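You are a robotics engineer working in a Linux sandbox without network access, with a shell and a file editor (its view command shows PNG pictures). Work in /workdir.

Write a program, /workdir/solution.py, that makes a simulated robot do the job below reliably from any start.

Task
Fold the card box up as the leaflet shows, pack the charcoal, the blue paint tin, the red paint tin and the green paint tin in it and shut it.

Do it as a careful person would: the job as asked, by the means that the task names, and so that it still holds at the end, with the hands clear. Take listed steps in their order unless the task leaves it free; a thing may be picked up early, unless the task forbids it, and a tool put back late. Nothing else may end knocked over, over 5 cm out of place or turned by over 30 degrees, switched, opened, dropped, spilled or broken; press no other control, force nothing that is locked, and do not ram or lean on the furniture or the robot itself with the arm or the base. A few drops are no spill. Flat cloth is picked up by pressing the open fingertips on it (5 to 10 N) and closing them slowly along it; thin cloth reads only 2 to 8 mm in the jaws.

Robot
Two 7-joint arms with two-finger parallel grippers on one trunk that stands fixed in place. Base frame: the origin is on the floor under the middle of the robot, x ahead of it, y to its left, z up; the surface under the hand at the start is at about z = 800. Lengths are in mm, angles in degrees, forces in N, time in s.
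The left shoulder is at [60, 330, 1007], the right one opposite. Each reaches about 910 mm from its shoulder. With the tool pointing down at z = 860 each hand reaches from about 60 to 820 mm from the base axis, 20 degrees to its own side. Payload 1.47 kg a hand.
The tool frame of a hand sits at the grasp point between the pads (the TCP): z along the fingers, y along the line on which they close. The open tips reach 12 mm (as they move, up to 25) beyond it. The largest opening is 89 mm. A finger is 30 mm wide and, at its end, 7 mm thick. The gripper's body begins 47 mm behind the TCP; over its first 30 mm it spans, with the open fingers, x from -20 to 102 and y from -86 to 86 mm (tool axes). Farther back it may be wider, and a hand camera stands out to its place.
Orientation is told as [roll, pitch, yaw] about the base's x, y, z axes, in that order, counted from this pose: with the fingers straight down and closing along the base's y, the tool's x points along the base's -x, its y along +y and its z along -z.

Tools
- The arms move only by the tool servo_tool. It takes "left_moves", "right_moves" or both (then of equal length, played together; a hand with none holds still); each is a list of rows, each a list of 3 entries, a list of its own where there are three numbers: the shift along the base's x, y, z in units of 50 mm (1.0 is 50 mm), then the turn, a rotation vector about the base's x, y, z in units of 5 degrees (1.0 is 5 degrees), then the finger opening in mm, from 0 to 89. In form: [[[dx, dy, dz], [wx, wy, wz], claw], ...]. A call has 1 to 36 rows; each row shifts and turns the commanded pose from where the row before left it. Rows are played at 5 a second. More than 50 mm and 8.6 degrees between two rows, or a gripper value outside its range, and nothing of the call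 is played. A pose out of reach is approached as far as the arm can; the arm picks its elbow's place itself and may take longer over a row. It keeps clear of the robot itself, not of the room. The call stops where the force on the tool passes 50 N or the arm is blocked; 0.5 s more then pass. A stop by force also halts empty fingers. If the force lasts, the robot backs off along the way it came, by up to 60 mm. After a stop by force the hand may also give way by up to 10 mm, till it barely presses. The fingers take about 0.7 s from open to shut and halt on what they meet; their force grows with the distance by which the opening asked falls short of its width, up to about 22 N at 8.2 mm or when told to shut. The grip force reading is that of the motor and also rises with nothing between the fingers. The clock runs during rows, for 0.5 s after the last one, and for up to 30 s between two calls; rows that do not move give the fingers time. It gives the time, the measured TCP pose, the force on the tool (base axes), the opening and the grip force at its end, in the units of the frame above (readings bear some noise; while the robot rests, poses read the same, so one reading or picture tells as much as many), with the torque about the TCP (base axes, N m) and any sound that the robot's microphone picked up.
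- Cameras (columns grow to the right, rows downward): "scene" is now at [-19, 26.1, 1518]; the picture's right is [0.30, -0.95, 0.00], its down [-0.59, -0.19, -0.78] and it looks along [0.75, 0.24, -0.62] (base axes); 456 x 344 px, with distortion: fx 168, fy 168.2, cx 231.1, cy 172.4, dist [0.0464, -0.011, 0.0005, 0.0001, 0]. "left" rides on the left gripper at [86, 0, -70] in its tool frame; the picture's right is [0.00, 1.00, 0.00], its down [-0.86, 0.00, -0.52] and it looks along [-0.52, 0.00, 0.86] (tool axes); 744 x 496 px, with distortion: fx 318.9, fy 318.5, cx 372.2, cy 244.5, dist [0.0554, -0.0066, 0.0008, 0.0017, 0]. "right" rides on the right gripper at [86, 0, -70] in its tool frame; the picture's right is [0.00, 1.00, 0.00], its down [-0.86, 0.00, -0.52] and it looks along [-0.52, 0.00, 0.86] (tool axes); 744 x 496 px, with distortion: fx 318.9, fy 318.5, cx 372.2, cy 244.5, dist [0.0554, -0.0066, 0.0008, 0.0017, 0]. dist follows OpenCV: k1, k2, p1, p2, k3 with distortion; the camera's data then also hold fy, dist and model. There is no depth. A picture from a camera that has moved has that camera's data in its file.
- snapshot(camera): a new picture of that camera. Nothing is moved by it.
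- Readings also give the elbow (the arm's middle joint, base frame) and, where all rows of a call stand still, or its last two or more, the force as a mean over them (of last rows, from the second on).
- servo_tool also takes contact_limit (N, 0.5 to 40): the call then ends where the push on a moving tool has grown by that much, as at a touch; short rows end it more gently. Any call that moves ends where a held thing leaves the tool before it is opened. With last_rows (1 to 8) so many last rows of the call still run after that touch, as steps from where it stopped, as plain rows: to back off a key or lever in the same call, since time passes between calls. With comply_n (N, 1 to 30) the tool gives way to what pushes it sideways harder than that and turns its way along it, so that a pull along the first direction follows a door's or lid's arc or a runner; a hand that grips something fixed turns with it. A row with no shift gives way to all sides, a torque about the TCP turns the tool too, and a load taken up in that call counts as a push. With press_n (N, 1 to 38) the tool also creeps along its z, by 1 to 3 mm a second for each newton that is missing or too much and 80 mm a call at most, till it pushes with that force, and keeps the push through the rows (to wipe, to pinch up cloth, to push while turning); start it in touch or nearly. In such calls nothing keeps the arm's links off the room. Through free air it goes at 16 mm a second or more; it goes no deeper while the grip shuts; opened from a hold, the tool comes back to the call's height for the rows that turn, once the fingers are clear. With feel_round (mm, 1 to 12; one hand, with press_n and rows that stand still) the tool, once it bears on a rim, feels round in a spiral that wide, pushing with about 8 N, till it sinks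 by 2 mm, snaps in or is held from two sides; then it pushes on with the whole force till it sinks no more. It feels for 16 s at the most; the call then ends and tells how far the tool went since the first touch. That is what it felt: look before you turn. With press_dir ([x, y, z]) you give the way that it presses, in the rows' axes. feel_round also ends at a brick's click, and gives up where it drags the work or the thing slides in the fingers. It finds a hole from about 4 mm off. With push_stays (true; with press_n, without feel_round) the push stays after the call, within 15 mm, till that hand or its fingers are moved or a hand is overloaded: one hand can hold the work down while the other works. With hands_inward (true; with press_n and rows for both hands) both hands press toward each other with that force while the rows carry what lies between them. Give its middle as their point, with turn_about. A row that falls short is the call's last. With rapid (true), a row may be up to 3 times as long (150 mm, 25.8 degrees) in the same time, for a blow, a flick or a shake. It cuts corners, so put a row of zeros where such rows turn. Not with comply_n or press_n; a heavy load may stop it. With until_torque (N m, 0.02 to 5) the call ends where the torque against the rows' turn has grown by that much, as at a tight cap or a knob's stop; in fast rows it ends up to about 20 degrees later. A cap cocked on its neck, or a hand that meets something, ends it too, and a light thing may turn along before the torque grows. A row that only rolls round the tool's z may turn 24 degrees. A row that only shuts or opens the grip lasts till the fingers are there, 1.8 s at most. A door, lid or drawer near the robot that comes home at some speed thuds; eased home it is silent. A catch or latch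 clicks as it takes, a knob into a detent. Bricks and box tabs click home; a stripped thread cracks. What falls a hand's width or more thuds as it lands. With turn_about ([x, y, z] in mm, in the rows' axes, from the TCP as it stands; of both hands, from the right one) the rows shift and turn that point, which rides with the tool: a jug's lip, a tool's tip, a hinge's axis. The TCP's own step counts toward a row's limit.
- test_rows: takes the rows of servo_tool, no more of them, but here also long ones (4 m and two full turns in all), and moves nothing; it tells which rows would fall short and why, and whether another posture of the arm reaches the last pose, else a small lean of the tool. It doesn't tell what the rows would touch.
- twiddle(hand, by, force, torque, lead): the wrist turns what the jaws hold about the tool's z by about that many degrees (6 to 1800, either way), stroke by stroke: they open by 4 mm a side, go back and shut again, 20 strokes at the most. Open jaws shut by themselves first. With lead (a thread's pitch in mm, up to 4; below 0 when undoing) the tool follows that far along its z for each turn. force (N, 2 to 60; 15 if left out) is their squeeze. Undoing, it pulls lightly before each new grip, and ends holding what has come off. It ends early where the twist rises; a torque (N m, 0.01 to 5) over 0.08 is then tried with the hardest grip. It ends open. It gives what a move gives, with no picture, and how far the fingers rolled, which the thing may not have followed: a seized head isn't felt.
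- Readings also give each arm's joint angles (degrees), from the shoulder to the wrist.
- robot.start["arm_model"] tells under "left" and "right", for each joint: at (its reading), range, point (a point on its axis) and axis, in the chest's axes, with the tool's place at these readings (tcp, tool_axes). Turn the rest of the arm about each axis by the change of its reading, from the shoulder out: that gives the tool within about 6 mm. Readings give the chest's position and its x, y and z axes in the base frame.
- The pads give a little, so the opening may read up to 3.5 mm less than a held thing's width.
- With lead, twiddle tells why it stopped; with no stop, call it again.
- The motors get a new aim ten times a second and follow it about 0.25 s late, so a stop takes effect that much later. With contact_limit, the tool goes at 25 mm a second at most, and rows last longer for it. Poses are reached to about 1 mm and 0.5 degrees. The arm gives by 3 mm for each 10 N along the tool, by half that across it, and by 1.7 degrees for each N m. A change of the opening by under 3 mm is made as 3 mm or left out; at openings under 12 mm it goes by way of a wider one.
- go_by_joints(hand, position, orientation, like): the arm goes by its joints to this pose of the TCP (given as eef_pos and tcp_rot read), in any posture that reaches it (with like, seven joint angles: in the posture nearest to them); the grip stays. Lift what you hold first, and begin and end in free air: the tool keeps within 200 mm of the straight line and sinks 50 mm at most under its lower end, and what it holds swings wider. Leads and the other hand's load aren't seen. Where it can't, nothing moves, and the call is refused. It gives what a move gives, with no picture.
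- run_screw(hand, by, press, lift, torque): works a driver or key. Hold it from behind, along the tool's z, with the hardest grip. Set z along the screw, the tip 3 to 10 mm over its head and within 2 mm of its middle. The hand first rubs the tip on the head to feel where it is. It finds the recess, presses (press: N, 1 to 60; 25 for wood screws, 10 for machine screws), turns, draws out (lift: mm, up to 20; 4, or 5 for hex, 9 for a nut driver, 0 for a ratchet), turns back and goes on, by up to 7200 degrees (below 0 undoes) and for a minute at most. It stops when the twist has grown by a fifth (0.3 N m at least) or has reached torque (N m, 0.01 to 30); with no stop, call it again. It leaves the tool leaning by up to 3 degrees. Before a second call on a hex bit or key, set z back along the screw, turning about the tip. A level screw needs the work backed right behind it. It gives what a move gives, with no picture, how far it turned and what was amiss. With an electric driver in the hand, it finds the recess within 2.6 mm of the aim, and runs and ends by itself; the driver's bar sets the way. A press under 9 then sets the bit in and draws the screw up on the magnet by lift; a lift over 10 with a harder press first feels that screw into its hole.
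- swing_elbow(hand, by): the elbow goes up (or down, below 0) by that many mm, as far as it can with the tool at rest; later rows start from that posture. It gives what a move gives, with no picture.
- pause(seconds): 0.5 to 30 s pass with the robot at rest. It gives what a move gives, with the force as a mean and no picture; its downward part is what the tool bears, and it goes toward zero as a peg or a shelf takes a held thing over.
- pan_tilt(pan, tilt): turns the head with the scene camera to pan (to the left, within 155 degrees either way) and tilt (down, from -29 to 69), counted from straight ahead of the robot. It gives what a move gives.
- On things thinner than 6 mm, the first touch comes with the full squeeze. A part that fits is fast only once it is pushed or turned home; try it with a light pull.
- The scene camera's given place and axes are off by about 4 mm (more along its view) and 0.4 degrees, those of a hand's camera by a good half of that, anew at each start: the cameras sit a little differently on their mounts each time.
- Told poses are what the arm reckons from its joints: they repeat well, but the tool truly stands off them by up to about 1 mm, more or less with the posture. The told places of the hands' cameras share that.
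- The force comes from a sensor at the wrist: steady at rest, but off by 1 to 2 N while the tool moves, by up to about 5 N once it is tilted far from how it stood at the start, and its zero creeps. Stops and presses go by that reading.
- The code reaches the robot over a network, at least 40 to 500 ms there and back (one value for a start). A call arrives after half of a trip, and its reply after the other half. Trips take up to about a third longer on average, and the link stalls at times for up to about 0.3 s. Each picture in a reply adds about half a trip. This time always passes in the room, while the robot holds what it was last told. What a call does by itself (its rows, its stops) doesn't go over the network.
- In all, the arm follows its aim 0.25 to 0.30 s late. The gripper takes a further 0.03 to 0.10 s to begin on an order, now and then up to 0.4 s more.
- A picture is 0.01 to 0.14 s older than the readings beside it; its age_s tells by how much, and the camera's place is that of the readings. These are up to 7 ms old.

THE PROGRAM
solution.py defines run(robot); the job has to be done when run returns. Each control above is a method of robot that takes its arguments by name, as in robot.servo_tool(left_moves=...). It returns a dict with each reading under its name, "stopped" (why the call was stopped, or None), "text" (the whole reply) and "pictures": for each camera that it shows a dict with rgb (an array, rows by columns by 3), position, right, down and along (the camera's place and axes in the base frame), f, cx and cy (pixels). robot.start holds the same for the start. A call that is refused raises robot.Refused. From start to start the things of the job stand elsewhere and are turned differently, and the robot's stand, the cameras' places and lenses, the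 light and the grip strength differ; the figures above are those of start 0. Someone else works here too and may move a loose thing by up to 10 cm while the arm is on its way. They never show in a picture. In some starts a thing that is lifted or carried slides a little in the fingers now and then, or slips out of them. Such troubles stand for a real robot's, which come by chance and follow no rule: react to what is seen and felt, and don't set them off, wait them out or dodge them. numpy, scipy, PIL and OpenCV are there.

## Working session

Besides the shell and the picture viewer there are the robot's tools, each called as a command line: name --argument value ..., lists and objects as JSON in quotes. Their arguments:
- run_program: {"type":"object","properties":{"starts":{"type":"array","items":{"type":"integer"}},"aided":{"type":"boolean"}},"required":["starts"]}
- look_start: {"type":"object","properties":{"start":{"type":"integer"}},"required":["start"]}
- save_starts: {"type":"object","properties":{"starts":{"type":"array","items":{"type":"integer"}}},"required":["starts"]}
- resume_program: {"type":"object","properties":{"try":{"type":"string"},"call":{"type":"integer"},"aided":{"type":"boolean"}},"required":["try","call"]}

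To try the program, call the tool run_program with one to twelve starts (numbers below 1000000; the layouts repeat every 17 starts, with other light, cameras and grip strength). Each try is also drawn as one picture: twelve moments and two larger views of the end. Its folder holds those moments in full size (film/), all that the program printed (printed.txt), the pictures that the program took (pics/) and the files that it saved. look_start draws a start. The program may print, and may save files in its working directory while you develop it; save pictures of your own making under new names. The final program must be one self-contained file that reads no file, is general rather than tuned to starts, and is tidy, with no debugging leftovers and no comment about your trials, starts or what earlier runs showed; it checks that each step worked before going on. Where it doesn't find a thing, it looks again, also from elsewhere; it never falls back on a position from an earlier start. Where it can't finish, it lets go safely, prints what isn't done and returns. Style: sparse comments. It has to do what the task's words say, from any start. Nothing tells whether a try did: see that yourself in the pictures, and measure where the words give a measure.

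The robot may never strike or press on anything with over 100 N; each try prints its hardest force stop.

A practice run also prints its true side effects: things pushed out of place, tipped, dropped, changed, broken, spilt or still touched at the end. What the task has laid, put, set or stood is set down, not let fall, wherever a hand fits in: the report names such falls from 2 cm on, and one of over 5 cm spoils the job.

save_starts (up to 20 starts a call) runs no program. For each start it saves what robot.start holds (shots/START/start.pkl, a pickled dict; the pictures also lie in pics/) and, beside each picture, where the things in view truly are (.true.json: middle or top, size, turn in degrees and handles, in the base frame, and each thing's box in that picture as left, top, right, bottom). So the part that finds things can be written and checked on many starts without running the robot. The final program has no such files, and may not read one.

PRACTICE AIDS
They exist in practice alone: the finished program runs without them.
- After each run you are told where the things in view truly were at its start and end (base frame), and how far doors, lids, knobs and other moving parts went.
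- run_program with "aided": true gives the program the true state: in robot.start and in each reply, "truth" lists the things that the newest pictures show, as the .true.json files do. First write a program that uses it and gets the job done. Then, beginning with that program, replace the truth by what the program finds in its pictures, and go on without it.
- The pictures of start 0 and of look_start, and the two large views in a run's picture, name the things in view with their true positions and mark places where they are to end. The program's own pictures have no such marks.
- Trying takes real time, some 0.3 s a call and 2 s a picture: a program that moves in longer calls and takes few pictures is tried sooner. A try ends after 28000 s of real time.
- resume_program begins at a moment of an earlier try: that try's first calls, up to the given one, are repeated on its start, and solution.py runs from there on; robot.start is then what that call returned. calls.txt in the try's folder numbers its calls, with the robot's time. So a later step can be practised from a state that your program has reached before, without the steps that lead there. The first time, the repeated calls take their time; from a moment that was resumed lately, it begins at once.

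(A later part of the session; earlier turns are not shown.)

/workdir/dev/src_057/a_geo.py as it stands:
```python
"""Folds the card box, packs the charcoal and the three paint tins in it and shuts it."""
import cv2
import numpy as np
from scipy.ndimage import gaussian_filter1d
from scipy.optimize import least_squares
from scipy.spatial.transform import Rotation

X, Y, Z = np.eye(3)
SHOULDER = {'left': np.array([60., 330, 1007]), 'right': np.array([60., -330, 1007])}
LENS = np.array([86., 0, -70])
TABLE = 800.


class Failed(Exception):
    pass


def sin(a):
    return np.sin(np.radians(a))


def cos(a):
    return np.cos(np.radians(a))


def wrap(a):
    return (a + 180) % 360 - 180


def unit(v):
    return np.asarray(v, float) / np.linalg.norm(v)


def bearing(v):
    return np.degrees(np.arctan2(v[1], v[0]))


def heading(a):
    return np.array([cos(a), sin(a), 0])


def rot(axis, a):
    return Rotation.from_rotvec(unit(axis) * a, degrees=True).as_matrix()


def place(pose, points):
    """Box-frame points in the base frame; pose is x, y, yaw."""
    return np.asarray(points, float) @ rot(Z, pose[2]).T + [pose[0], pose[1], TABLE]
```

View /workdir/dev/s.png

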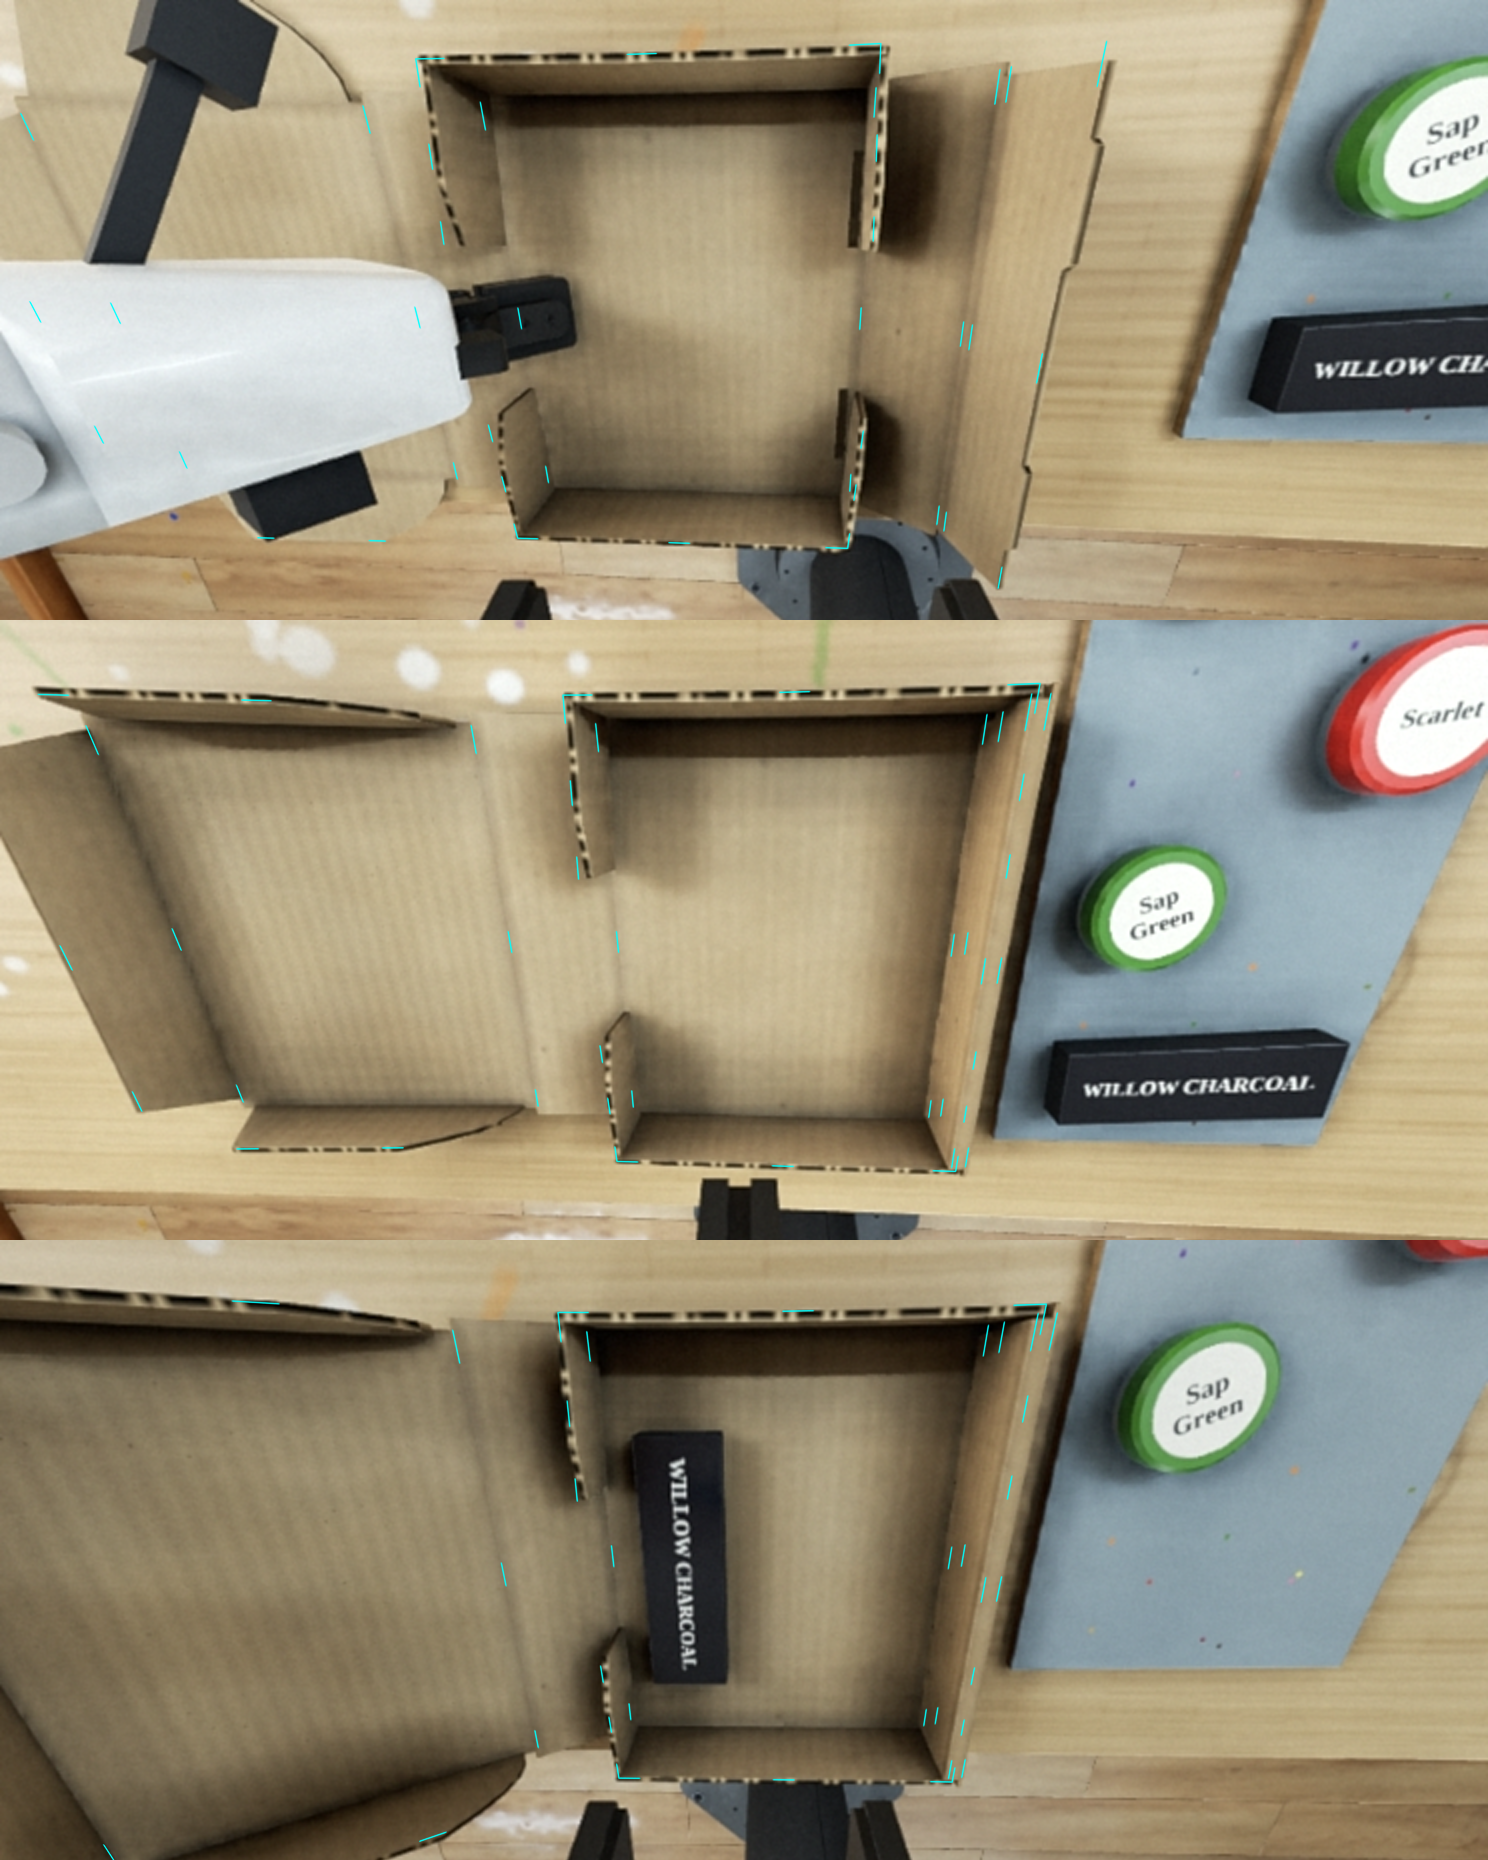

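```bash
cd /workdir; ls; wc -l src/*.py dev/*.py
```

```text
dev
pics
runs
shots
solution.py
src
start0
   52 src/a_geo.py
   24 src/b_model.py
  178 src/b_sight.py
  151 src/c_arms.py
  172 src/d_job.py
  258 src/e_fold.py
  122 src/f_pack.py
   61 dev/aid.py
    1 dev/armc.py
   18 dev/data.py
   24 dev/e1.py
   32 dev/e2.py
   26 dev/e3.py
   13 dev/e4.py
    9 dev/e5.py
   12 dev/e6.py
   16 dev/geo.py
   33 dev/kin.py
   24 dev/lay.py
   10 dev/lay2.py
   18 dev/lay3.py
   70 dev/lib0.py
    3 dev/m.py
  125 dev/ops.py
    9 dev/sheet.py
   11 dev/t1.py
   19 dev/v1.py
   15 dev/v2.py
   14 dev/v3.py
 1520 total
```

```bash
cd /workdir; cat src/a_geo.py src/b_model.py src/b_sight.py
```

```text
"""Folds the card box, packs the charcoal and the three paint tins in it and shuts it."""
import re

import cv2
import numpy as np
from scipy.ndimage import gaussian_filter1d
from scipy.optimize import least_squares
from scipy.spatial.transform import Rotation

X, Y, Z = np.eye(3)
SHOULDER = {'left': np.array([60., 330, 1007]), 'right': np.array([60., -330, 1007])}
LENS = np.array([86., 0, -70])
TABLE = 800.


class Failed(Exception):
    pass


def sin(a):
    return np.sin(np.radians(a))


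def cos(a):
    return np.cos(np.radians(a))


def wrap(a):
    return (a + 180) % 360 - 180


def unit(v):
    return np.asarray(v, float) / np.linalg.norm(v)


def bearing(v):
    return np.degrees(np.arctan2(v[1], v[0]))


def heading(a):
    return np.array([cos(a), sin(a), 0])


def rot(axis, a):
    return Rotation.from_rotvec(unit(axis) * a, degrees=True).as_matrix()


def place(pose, points):
    """Box-frame points in the base frame; pose is x, y, yaw."""
    return np.asarray(points, float) @ rot(Z, pose[2]).T + [pose[0], pose[1], TABLE]


EARS = {'ear' + a + b: (int(a + '1'), int(b + '1')) for a in '+-' for b in '+-'}
HINGES = ['side+', 'side-', *EARS, 'front', 'top', 'inner', 'back', 'lid', 'wing+', 'wing-', 'flap']


def panels(fold):
    """Each panel's middle plane in the box frame: a point of its hinge, the hinge's direction, the way out and the inner normal."""
    out = {'floor': (Z * 1.5, X, Y, Z)}

    def hang(name, point, hinge, flat, normal):
        a = fold[name]
        out[name] = point, hinge, flat * cos(a) + normal * sin(a), normal * cos(a) - flat * sin(a)
        return out[name]
    for e, chain in ((-1, (('front', 51), ('top', 6.3), ('inner', 48))), (1, (('back', 51), ('lid', 153), ('flap', 41)))):
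        point, way, normal = Z * 1.5 + Y * e * 81.5, Y * e, Z
        for name, length in chain:
            _, _, way, normal = hang(name, point, X, way, normal)
            point = point + way * length
    for e, s in ((1, '+'), (-1, '-')):
        point, _, way, normal = hang('side' + s, Z * 1.5 + X * e * 91.5, Y, X * e, Z)
        hang('ear' + s + '+', point + Y * 78, way, Y, normal)
        hang('ear' + s + '-', point - Y * 78, way, -Y, normal)
        point, _, way, normal = out['lid']
        hang('wing' + s, point + X * e * 87, way, X * e, normal)
    return out
class View:
    """A picture with its camera; mount corrects the camera's told place and axes."""

    def __init__(self, picture, mount=np.zeros(6)):
        self.data, self.mount = picture, mount
        self.rgb = np.asarray(picture['rgb'], np.float32)
        self.axes = np.array([picture['right'], picture['down'], picture['along']])
        self.eye = np.array(picture['position'], float)
        self.grey = np.log(self.rgb.mean(2) + 12)
        soft = cv2.GaussianBlur(self.rgb, (0, 0), 1.2)
        brown = (soft[..., 0] - soft[..., 2] > 0.09 * soft[..., 0] + 4).astype(np.uint8)
        brown = cv2.morphologyEx(brown, cv2.MORPH_CLOSE, np.ones((7, 7), np.uint8))
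        self.brown = cv2.erode(brown, np.ones((9, 9), np.uint8)).astype(np.float32)

    def project(self, points, mount=None):
        mount, c = self.mount if mount is None else mount, self.data
        d = ((points - self.eye) @ self.axes.T - mount[:3]) @ Rotation.from_rotvec(mount[3:], degrees=True).as_matrix()
        x, y = np.moveaxis(d[..., :2] / np.maximum(d[..., 2:], 1), -1, 0)
        k1, k2, p1, p2, k3 = c['dist']
        r = np.minimum(x * x + y * y, 3)
        u = x * k + 2 * p1 * x * y + p2 * (r + 2 * x * x)
        v = y * k + 2 * p2 * x * y + p1 * (r + 2 * y * y)
        return np.stack([u * c['f'] + c['cx'], v * c['fy'] + c['cy']], -1)

    def plane(self, xs, ys, z):
        """Pixels of a level grid; rows run along x, columns along y."""
        return self.project(np.stack(np.broadcast_arrays(xs[:, None], ys[None], float(z)), -1))


def sample(image, pixels):
    flat = pixels.reshape(-1, *pixels.shape[-2:]).astype(np.float32)
    return cv2.remap(image, flat, None, cv2.INTER_LINEAR).reshape(pixels.shape[:-1] + image.shape[2:])


def find_table_edge(view):
    """x of the bench's front edge: the strongest straight step from dark to bright."""
    xs, ys = np.arange(180., 680, 2), np.arange(-200., 700, 6)
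    grey = sample(view.grey, view.plane(xs, ys, TABLE))
    grey[grey < 3.6] = np.nan
    step = grey[4:] - grey[:-4]
    seen = np.isfinite(step)
    score = np.clip(np.nan_to_num(step), -0.4, 0.4).sum(1) / np.maximum(seen.sum(1), 40)
    score = gaussian_filter1d(score, 1)
    return xs[score.argmax() + 2] if score.max() > 0.15 else None


def grid_lines(fold):
    """Dark lines on the card that lies flat, as end points in the box frame."""
    flat = lambda *names: all(abs(fold[n]) < 4 for n in names)
    across = lambda y, x0, x1: [[x0, y, 3], [x1, y, 3]]
    along = lambda x, y0, y1: [[x, y0, 3], [x, y1, 3]]
    lines = []
    if flat('front'):
        lines += [across(-81.5, -85, -72), across(-81.5, -28, 28), across(-81.5, 72, 85)]
        lines += [across(-76, 34, 66), across(-76, -66, -34)]
    if flat('front', 'top', 'inner'):
        lines += [across(-139.3, -85, 85)]
    if flat('back', 'lid'):
        lines += [across(81.5, -85, 85), across(132.5, -82, 82)]
        lines += [across(285.5, -76, 76)] * flat('flap')
    for e, s in ((1, '+'), (-1, '-')):
        lines += [along(e * 87, 145, 272)] * flat('back', 'lid', 'wing' + s)
        if flat('side' + s):
            lines += [along(e * 91.5, -72, 72), along(e * 93, 85, 130), along(e * 93, -130, -85)]
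            lines += [across(78.5, e * 98, e * 138), across(-78.5, e * 98, e * 138)]
    return np.array(lines, float).reshape(-1, 2, 3)


def search_box(view, lines, centre, span, yaws):
    """The pose at which the level lines lie best on dark lines of the picture."""
    half, m = int((span + 340) / 2), int(span / 2)
    axis = np.arange(-half, half + 1) * 2.
    planes = {}
    for z in set(lines[:, 0, 2]):
        pixels = view.plane(centre[0] + axis, centre[1] + axis, TABLE + z)
        planes[z] = np.dstack([sample(view.grey, pixels), sample(view.brown, pixels)])
    best = (0, None)
    for yaw in yaws:
        total, turn = 0, cv2.getRotationMatrix2D((half, half), -float(yaw), 1)
        for z, plane in planes.items():
            grey, brown = cv2.split(cv2.warpAffine(plane, turn, plane.shape[:2]))
            for k in (0, 1):
                g, b = (grey, brown) if k == 0 else (grey.T.copy(), brown.T)
                g = cv2.GaussianBlur(g, (0, 0), sigmaX=1, sigmaY=4)
                dark = np.minimum(np.roll(g, 3, 1), np.roll(g, -3, 1)) - g
                sums = np.cumsum(np.tanh(np.maximum(dark, 0) / 0.03) * b, 0)
                for line in lines[(lines[:, 0, 2] == z) & (lines[:, 0, 1 - k] == lines[:, 1, 1 - k])]:
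                    a, c = np.sort(np.round(line[:, k] / 2).astype(int)) + half - m
                    j = int(round(line[0, 1 - k] / 2)) + half - m
                    part = (sums[c:c + 2 * m + 1] - sums[a:a + 2 * m + 1])[:, j:j + 2 * m + 1]
                    total = total + (part.T if k else part)
        i, j = np.unravel_index(total.argmax(), total.shape)
        if total[i, j] > best[0]:
            best = total[i, j], np.r_[centre[:2] + rot(Z, yaw)[:2, :2] @ [2. * (i - m), 2. * (j - m)], yaw]
    return best[1]


OFFSETS = np.arange(-32, 32.1, 0.5)


def pieces(lines, length=30):
    out = []
    for a, b in lines:
        n = max(1, round(np.linalg.norm(b - a) / length))
        out += [[a + (b - a) * k / n, a + (b - a) * (k + 1) / n] for k in range(n)]
    return np.array(out)


def profiles(view, ends):
    """Grey across each piece of line at OFFSETS (mm), the share of card there, and pixels per mm across."""
    a, b = np.moveaxis(view.project(ends), 1, 0)
    normal = (b - a)[:, ::-1] * [1, -1] / (np.linalg.norm(b - a, axis=1, keepdims=True) + 1e-6)
    normal *= view.data['f'] / np.maximum((ends.mean(1) - view.eye) @ view.axes[2], 30)[:, None]
    along = a[:, None] + (b - a)[:, None] * np.linspace(0.03, 0.97, 16)[:, None]
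    pixels = along[:, :, None] + normal[:, None, None] * OFFSETS[:, None]
    return sample(view.grey, pixels).mean(1), sample(view.brown, pixels).min(1), normal


def darkness(grey):
    g = gaussian_filter1d(grey, 2.2, axis=-1)
    left, right = np.roll(g, 8, -1) - g, np.roll(g, -8, -1) - g
    return np.clip(np.minimum((left + right) / 2, 2 * np.minimum(left, right)), 0, None)


def match_lines(view, lines, pose):
    """Finds the lines near pose. Gives the better pose, the matches and how clearly the lines show."""
    ends = pieces(lines)
    middle = ends.mean(1)
    grey, brown, normal = profiles(view, place(pose, ends))
    dark = darkness(grey) * brown
    vote = np.tanh(dark / 0.035)
    pixel, across = view.project(place(pose, middle)), normal / (normal ** 2).sum(1, keepdims=True)
    slope = np.array([((view.project(place(pose + d, middle)) - pixel) * across).sum(1) for d in np.eye(3)])
    tries = np.mgrid[-12:13, -12:13, -4:4.1:0.5].reshape(3, -1).T
    index = np.clip(np.round((tries @ slope - OFFSETS[0]) * 2).astype(int), 6, len(OFFSETS) - 7)
    rows = np.arange(len(ends))
    best = vote[rows, index].sum(1).argmax()
    window = index[best][:, None] + np.arange(-5, 6)
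    weight = np.maximum(dark[rows[:, None], window] - 0.6 * dark[rows[:, None], window].max(1, keepdims=True), 0) + 1e-9
    offset = (weight * OFFSETS[window]).sum(1) / weight.sum(1)
    strength = vote[rows[:, None], window].max(1)
    seen, is_x = brown[rows, index[best]] > 0.5, ends[:, 0, 0] == ends[:, 1, 0]
    clear = min(vote[rows, index[best]][seen & k].sum() / ((seen & k).sum() + 1.5) for k in (is_x, ~is_x))
    return pose + tries[best], (view, middle, pixel + normal * offset[:, None], across, strength), clear


def solve(matches, pose, mount=None):
    """Least squares over the matches for the pose and, where one is given, the camera's mount."""
    def misses(p):
        own = None if mount is None else p[3:]
        out = [((v.project(place(p, m), own) - px) * n).sum(1) * w for v, m, px, n, w in matches]
        return np.concatenate(out + [(p[:3] - pose) * 0.02] + ([] if mount is None else [p[3:] / [4, 4, 5, .5, .5, .5]]))
    return least_squares(misses, np.r_[pose, [] if mount is None else mount], loss='soft_l1', f_scale=0.5, diff_step=None).x


def colours(view, pixels):
    """Brightness and two log colour ratios (blue to red, green to the others), relative to the wood."""
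    def split(rgb):
        r, g, b = np.moveaxis(np.log(rgb + 8), -1, 0)
        return np.stack([(r + g + b) / 3, b - r, g - (r + b) / 2], -1)
    table = view.plane(np.arange(480., 720, 8), np.arange(-500., 600, 8), TABLE)
    wood = np.median(split(sample(view.rgb, table)[sample(view.brown, table) > 0.5]), 0)
    return split(sample(view.rgb, pixels)) - wood


def find_board(view):
    """Corners of the blue-grey board that the goods lie on."""
    xs, ys = np.arange(200., 900, 2), np.arange(-600., 400, 2)
    light, blue, green = np.moveaxis(cv2.GaussianBlur(colours(view, view.plane(xs, ys, TABLE + 9)), (0, 0), 1), -1, 0)
    mask = ((blue > 0.32) & (blue < 0.9) & (light > -0.8) & (light < 0.06)).astype(np.uint8)
    count, labels, stats, _ = cv2.connectedComponentsWithStats(cv2.morphologyEx(mask, cv2.MORPH_OPEN, np.ones((3, 3), np.uint8)))
    for k in 1 + np.argsort(-stats[1:, 4])[:3]:
        box = cv2.minAreaRect((np.argwhere(labels == k) * 2. + [xs[0], ys[0]]).astype(np.float32))
        if 135 < min(box[1]) < 175 and 255 < max(box[1]) < 305:
            return cv2.boxPoints(box).astype(float)
```

```bash
cd /workdir; cat src/c_arms.py src/d_job.py
```

```text
class Blocked(Failed):
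    pass


class Slipped(Failed):
    pass


def tip(opening):
    """How far the fingertips reach beyond the TCP."""
    return np.sqrt(55 ** 2 - (opening / 2 - 9) ** 2) - 31


def tool(camera, lean=0, toward=Y):
    """Tool axes: fingers down, or leant to point partly along toward, with the camera on the given side."""
    z = toward * sin(lean) - Z * cos(lean)
    x = unit(camera - z * (camera @ z))
    return np.column_stack([x, np.cross(z, x), z])


def stretch(hand, p, R):
    """Shoulder to wrist, which the arm spans up to 649 mm."""
    w = p - R[:, 2] * 269 - SHOULDER[hand]
    a = w @ R[:, 2]
    return np.hypot(a, np.sqrt(w @ w - a * a) - 76)


def within_reach(hand, point, R, offset, axis=None):
    """TCP pose that puts the tool's point offset at point, leant about it as far as the reach asks."""
    out = np.cross(point - SHOULDER[hand], Z)
    axis = out if axis is None else axis * np.sign(axis @ out)
    for lean in range(50):
        Q = rot(axis, lean) @ R
        if stretch(hand, point - Q @ offset, Q) < 634:
            break
    return point - Q @ offset, Q


def swing_and_spin(R):
    n = np.cross(-Z, R[:, 2])
    swing = n / max(np.linalg.norm(n), 1e-9) * np.arctan2(np.linalg.norm(n), -R[2, 2])
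    return swing, bearing(Rotation.from_rotvec(-swing).apply(R[:, 0]))


class Arms:
    """Moves by waypoints (TCP, axes, opening); None keeps what was."""

    def __init__(self, robot):
        self.robot, self.state, self.sounds = robot, dict(robot.start), ''
        self.aim = {h: self.measured(h) for h in SHOULDER}
        self.opening = {h: float(np.clip(self.width(h), 0, 89)) for h in SHOULDER}
        self.holding, self.carrying = dict.fromkeys(SHOULDER), None

    def note(self, reply):
        self.state.update(reply)
        self.sounds += ' '.join(line for line in reply['text'].splitlines() if 'heard' in line)
        return reply

    def measured(self, hand):
        R = Rotation.from_euler('xyz', self.state[hand + '_tcp_rot'], degrees=True).as_matrix()
        return np.array(self.state[hand + '_eef_pos'], float), R * [-1, 1, -1]

    def force(self, hand):
        return np.array(self.state[hand + '_ft_force'], float)

    def width(self, hand):
        return self.state[hand + '_grip_width']

    def wait(self, seconds):
        self.note(self.robot.pause(seconds=seconds))

    def rows(self, hand, way, step=35, turn=7):
        """The way cut into waypoints a row apart."""
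        (p0, R0), g0, rows = self.aim[hand], self.opening[hand], []
        for p, R, g in way:
            p, R, g = p0 if p is None else p, R0 if R is None else R, g0 if g is None else g
            w = Rotation.from_matrix(R @ R0.T).as_rotvec()
            n = int(np.ceil(max(1, np.linalg.norm(p - p0) / step, np.degrees(np.linalg.norm(w)) / turn)))
            rows += [(p0 + (p - p0) * k, Rotation.from_rotvec(w * k).as_matrix() @ R0, g0 + (g - g0) * k) for k in np.arange(1, n + 1) / n]
            p0, R0, g0 = p, R, g
        return rows

    def play(self, rows, **options):
        """Plays each hand's rows together. True where the call ended at a touch."""
        count = max(map(len, rows.values()))
        for k in range(0, count, 36):
            moves = {hand + '_moves': [] for hand in rows}
            for hand, way in rows.items():
                for p, R, g in (way + way[-1:] * (count - len(way)))[k:k + 36]:
                    turn = Rotation.from_matrix(R @ self.aim[hand][1].T).as_rotvec(degrees=True)
                    moves[hand + '_moves'].append([((p - self.aim[hand][0]) / 50).tolist(), (turn / 5).tolist(), float(np.clip(g, 0, 89))])
                    self.aim[hand], self.opening[hand] = (p, R), g
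            reply = self.note(self.robot.servo_tool(**moves, **options))
            stop = reply['stopped'] or ''
            if stop or 'press_n' in options or 'out of reach' in reply['text']:
                self.aim.update({hand: self.measured(hand) for hand in rows})
            if 'as was asked' in stop:
                return True
            if 'left the tool' in stop:
                if self.carrying:
                    raise Slipped(f'the {self.carrying} slipped from the fingers')
                done = k + int((re.findall(r'row (\d+)', stop) or [36])[0])
                return self.play({hand: self.rows(hand, way[min(done, len(way) - 1):], 49, 8.5) for hand, way in rows.items()}, **options)
            if stop:
                self.holding = {hand: spot and 'loose' for hand, spot in self.holding.items()}
                raise Blocked(stop)
        return False

    def path(self, hand, way, step=35, turn=7, **options):
        return self.play({hand: self.rows(hand, way, step, turn)}, **options)

    def shift(self, hand, by, **options):
        return self.path(hand, [(self.aim[hand][0] + by, None, None)], **options)

    def grip(self, hand, opening, rows=3):
        self.path(hand, [(None, None, opening)] * rows)

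    def fly(self, hand, goal, above=0):
        """Goes through free air, first up to the height above; the wrist turns the way that its joint allows."""
        p, R, g = goal
        for _ in range(3):
            (p0, R0), way = self.aim[hand], []
            if p0[2] + R0[2, 2] * 20 < TABLE + above - 10:
                p0, R0 = within_reach(hand, np.r_[(p0 + R0[:, 2] * 20)[:2], TABLE + above], R0, Z * 20)
                way = [(p0, R0, None)]
            (s0, a0), (s1, a1) = swing_and_spin(R0), swing_and_spin(R)
            b0, b1 = bearing(p0 - SHOULDER[hand]), bearing(p - SHOULDER[hand])
            wrist = self.state[hand + '_joint angles'][6] * (1 if hand == 'left' else -1)
            spin = wrap(a1 - b1) - wrist - wrap(a0 - b0 - wrist) + wrap(b1 - b0)
            n = int(np.ceil(max(1, np.linalg.norm(p - p0) / 45, np.hypot(spin, np.degrees(np.linalg.norm(s1 - s0))) / 7.5)))
            for k in np.arange(1, n + 1) / n:
                way.append((p0 + (p - p0) * k, Rotation.from_rotvec(s0 + (s1 - s0) * k).as_matrix() @ tool(heading(a0 + spin * k)), g))
            self.path(hand, way, step=46, turn=8.5)
            at, axes = self.measured(hand)
            if np.linalg.norm(at - p) < 2.5 and Rotation.from_matrix(axes @ R.T).magnitude() < 0.014:
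                return
            self.aim[hand], above = (at, axes), 0
        if np.linalg.norm(at - p) > 8:
            raise Blocked(f'the {hand} hand does not reach {np.round(p)}')

    def settle_posture(self, hand):
        """Elbow up and the camera facing away from the shoulder, so that the wrist has room both ways."""
        e = 1 if hand == 'left' else -1
        try:
            self.note(self.robot.go_by_joints(hand=hand, position=[400, e * 330, 1090], orientation=[0, 0, 180],
                                              like=[0, -20, 0, 115, 0, 88, 0]))
        except self.robot.Refused:
            pass
        self.aim[hand] = self.measured(hand)


GOODS = {'charcoal': (36, (0, 45)), 'blue': (48, (52, -22)), 'red': (48, (0, -22)), 'green': (48, (-52, -22))}
OUTLINE = np.array([[e * x, y, 0] for e in (1, -1) for x, y in
                    ((0, -191), (45, -191), (92, -191), (143, -136), (143, 0), (143, 136), (128, 262), (70, 327), (0, 327))], float)


class Job(Arms):
    """Box frame: origin under the middle of the floor panel, y toward the lid, z up."""

    def __init__(self, robot):
        super().__init__(robot)
        self.pose = self.edge = self.board = None
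        self.fold = dict.fromkeys(HINGES, 0.)
        self.mount = {h: np.zeros(6) for h in SHOULDER}

    def at(self, hand, point, R, g=0, off=0, square=False):
        """Waypoint with the fingertips' middle, or the place off along the closing line, at a box-frame point."""
        R = rot(Z, self.pose[2]) @ R
        p, Q = within_reach(hand, place(self.pose, point), R, np.array([0, off, tip(g)]), R[:, 1] if square else None)
        dip = (np.abs(Q[2, :2]) - np.abs(R[2, :2])) @ [15, g / 2 + 7]
        return p + Z * max(dip, 0), Q, g

    def local(self, point):
        return (point - place(self.pose, [0, 0, 0])) @ rot(Z, self.pose[2])

    def snap(self, camera):
        picture = self.note(self.robot.snapshot(camera=camera))['pictures'][camera]
        return View(picture, self.mount.get(camera, np.zeros(6)))

    def view(self, hand, target, azimuth=None, distance=310, g=None, above=130):
        """A picture with the base-frame target in the part that the fingers leave free."""
        if azimuth is None:
            azimuth = swing_and_spin(self.aim[hand][1])[1]
        sight = LENS + np.array([-sin(16), 0, cos(16)]) * distance
        self.fly(hand, (*within_reach(hand, np.array(target, float), tool(heading(azimuth)), sight), g), above)
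        return self.snap(hand)

    def park(self, hand):
        self.let_go(hand)
        y = max(330, self.pose[1] + 330) if hand == 'left' else min(-250, self.pose[1] - 420)
        if np.linalg.norm(self.aim[hand][0] - [380, y, 1060]) > 60:
            self.fly(hand, (np.array([380, y, 1060]), tool(X), None), 180)

    def survey(self):
        for hand in SHOULDER:
            self.settle_posture(hand)
        for x, y in ((520, 230), (600, 120), (480, 380)):
            view = self.view('left', [x, y, TABLE], 0, 420, 89)
            self.pose = search_box(view, grid_lines(self.fold), np.array([x + 30., y]), 260, np.arange(-70, 290, 2))
            if self.pose is not None and match_lines(view, grid_lines(self.fold), self.pose)[2] > 0.48:
                break
        else:
            raise Failed('the flat box was not found')
        self.calibrate('left', (0, -80, 80))
        for back in (130, 200, 60):
            self.edge = find_table_edge(self.view('left', [self.pose[0] - back, self.pose[1], TABLE], 0, 380))
            if self.edge is not None and 60 < self.pose[0] - self.edge < 330:
                break
        else:
            raise Failed("the bench's edge was not found")
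        self.park('left')
        for x, y in ((0, -380), (60, -480), (-40, -280)):
            self.board = find_board(self.view('right', [self.pose[0] + x, self.pose[1] + y, TABLE], 0, 400, 89))
            if self.board is not None:
                break
        else:
            raise Failed('the board with the goods was not found')
        self.park('right')

    def calibrate(self, hand, turns, target=(0, 40, 0)):
        """Looks at the box from several sides, which tells how the camera sits on its mount."""
        matches, target = [], place(self.pose, target)
        for turn in turns:
            view = self.view(hand, target, bearing(target - SHOULDER[hand]) + turn, g=89)
            self.pose, found, clear = match_lines(view, grid_lines(self.fold), self.pose)
            matches += [found] * int(clear > 0.45)
        if len(matches) > 1:
            result = solve(matches, self.pose, self.mount[hand])
            self.pose, self.mount[hand] = result[:3], result[3:]

    def look(self, hand, y=20):
        self.read(self.view(hand, place(self.pose, [0, y, 0]), 0))

    def read(self, view):
        pose, found, clear = match_lines(view, grid_lines(self.fold), self.pose)
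        self.pose = solve([found], pose)

    def clear_of_board(self, x, yaw, outline):
        """The least y of the box at which the box-frame outline points keep off the board."""
        rim = np.concatenate([np.linspace(a, b, 30) for a, b in zip(self.board, np.roll(self.board, 1, 0))])
        points = place([x, 0, yaw], outline)
        near = np.abs(rim[:, None, 0] - points[None, :, 0]) < 30
        return np.max((rim[:, None, 1] - points[None, :, 1])[near], initial=-1000)

    def flat_station(self, x):
        room = np.r_[OUTLINE - Y * 15, [[0, -232, 0], [-170, -145, 0], [170, -145, 0]]]
        return np.array([x, max(170, self.clear_of_board(x, 0, room)), 0])

    def slide(self, goal):
        """Draws the flat card over the bench, clear of the board and the back; turning it takes both hands."""
        start = self.pose.copy()
        start[2] = (start[2] + 70) % 360 - 70
        whole = goal[2] - start[2]
        turn = np.clip(1.2 * whole + 2.5 * np.sign(whole), -65, 65) if abs(whole) > 2.5 else 0
        deepest = max(self.edge + 335, place(start, OUTLINE)[:, 0].max())
        poses = [start]
        for k in np.linspace(0, 1, 6 + int(abs(turn) / 3))[1:]:
            x, y, yaw = start + np.r_[goal[:2] - start[:2], turn] * k
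            x = min(x, deepest - place([0, 0, yaw], OUTLINE)[:, 0].max())
            poses.append(np.array([x, max(y, self.clear_of_board(x, yaw, OUTLINE) + 12), yaw]))
        across, ahead = heading(90 - start[2] - turn / 2), heading(-start[2] - turn / 2)
        grips = {'left': (Z * 3, tool(ahead, 15, -across))}
        if turn:
            arm = across * (112 if abs(across[0]) > 0.4 else 160)
            grips = {'left': (Z * 3 + arm, tool(ahead, 20, -across)), 'right': (Z * 3 - arm, tool(ahead, 25, across))}
        self.park('right')
        for hand, (spot, R) in grips.items():
            self.let_go(hand)
            self.fly(hand, self.at(hand, spot + Z * 110, R), 130)
            self.path(hand, [self.at(hand, spot + Z * 10, R)], step=25)
            self.holding[hand] = 'loose'
            self.shift(hand, -Z * 18, contact_limit=3, step=2)
            grips[hand] = spot + Z * (self.aim[hand][0][2] - self.at(hand, spot, R)[0][2] - 4.5), R
        ways = {hand: [] for hand in grips}
        for self.pose in poses:
            for hand, (spot, R) in grips.items():
                ways[hand].append(self.at(hand, spot, R))
        self.play({hand: self.rows(hand, way, 49, 8.5) for hand, way in ways.items()})
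        for hand in grips:
            self.let_go(hand)
        self.park('right')
        self.look('left', 50)

    def bring(self, x):
        station = self.flat_station(x)
        for _ in range(8):
            if np.all(np.abs([*(self.pose - station)[:2], wrap(self.pose[2])]) < [10, 18, 5]):
                return
            self.slide(station)
        raise Failed('the card could not be drawn into place')

    def hold(self, hand, x, y, look, camera=X, lean=35):
        """Pins the card to the bench with the shut fingertips; the push stays while the other hand looks and works."""
        other, toward = ('left', Y) if hand == 'right' else ('right', -Y)
        R = tool(camera, lean, toward)
        for _ in range(3):
            if self.holding[hand] != (x, y):
                self.park(other)
                self.let_go(hand)
                self.fly(hand, self.at(hand, np.array([x, y, 130]) - toward * 20, R), 150)
                self.path(hand, [self.at(hand, [x, y, 40], R), self.at(hand, [x, y, 9], R)], step=25)
                self.holding[hand] = (x, y)
                self.path(hand, [(None, None, None)] * 8, press_n=32, press_dir=[0, 0, -1], push_stays=True, comply_n=2)
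                self.look(other, look)
            if np.linalg.norm(self.fingertips(hand)[:2] - [x, y]) < 20 and self.force(hand)[2] > 18:
                return
            self.holding[hand] = 'loose'
        raise Blocked('the card could not be held down')

    def fingertips(self, hand):
        p, R = self.measured(hand)
        return self.local(p + R[:, 2] * tip(np.clip(self.width(hand), 0, 89)))

    def let_go(self, hand):
        spot, self.holding[hand] = self.holding[hand], None
        if spot:
            if self.width(hand) > 2:
                self.grip(hand, min(89, self.width(hand) + 16), 2)
            p, R = self.measured(hand)
            p, Q = within_reach(hand, p + R[:, 2] * 20 + Z * 130, R, Z * 20)
            self.path(hand, [(self.aim[hand][0] + Z * 45, None, None), (p, Q, None)], step=25)
            self.aim[hand] = self.measured(hand)
```

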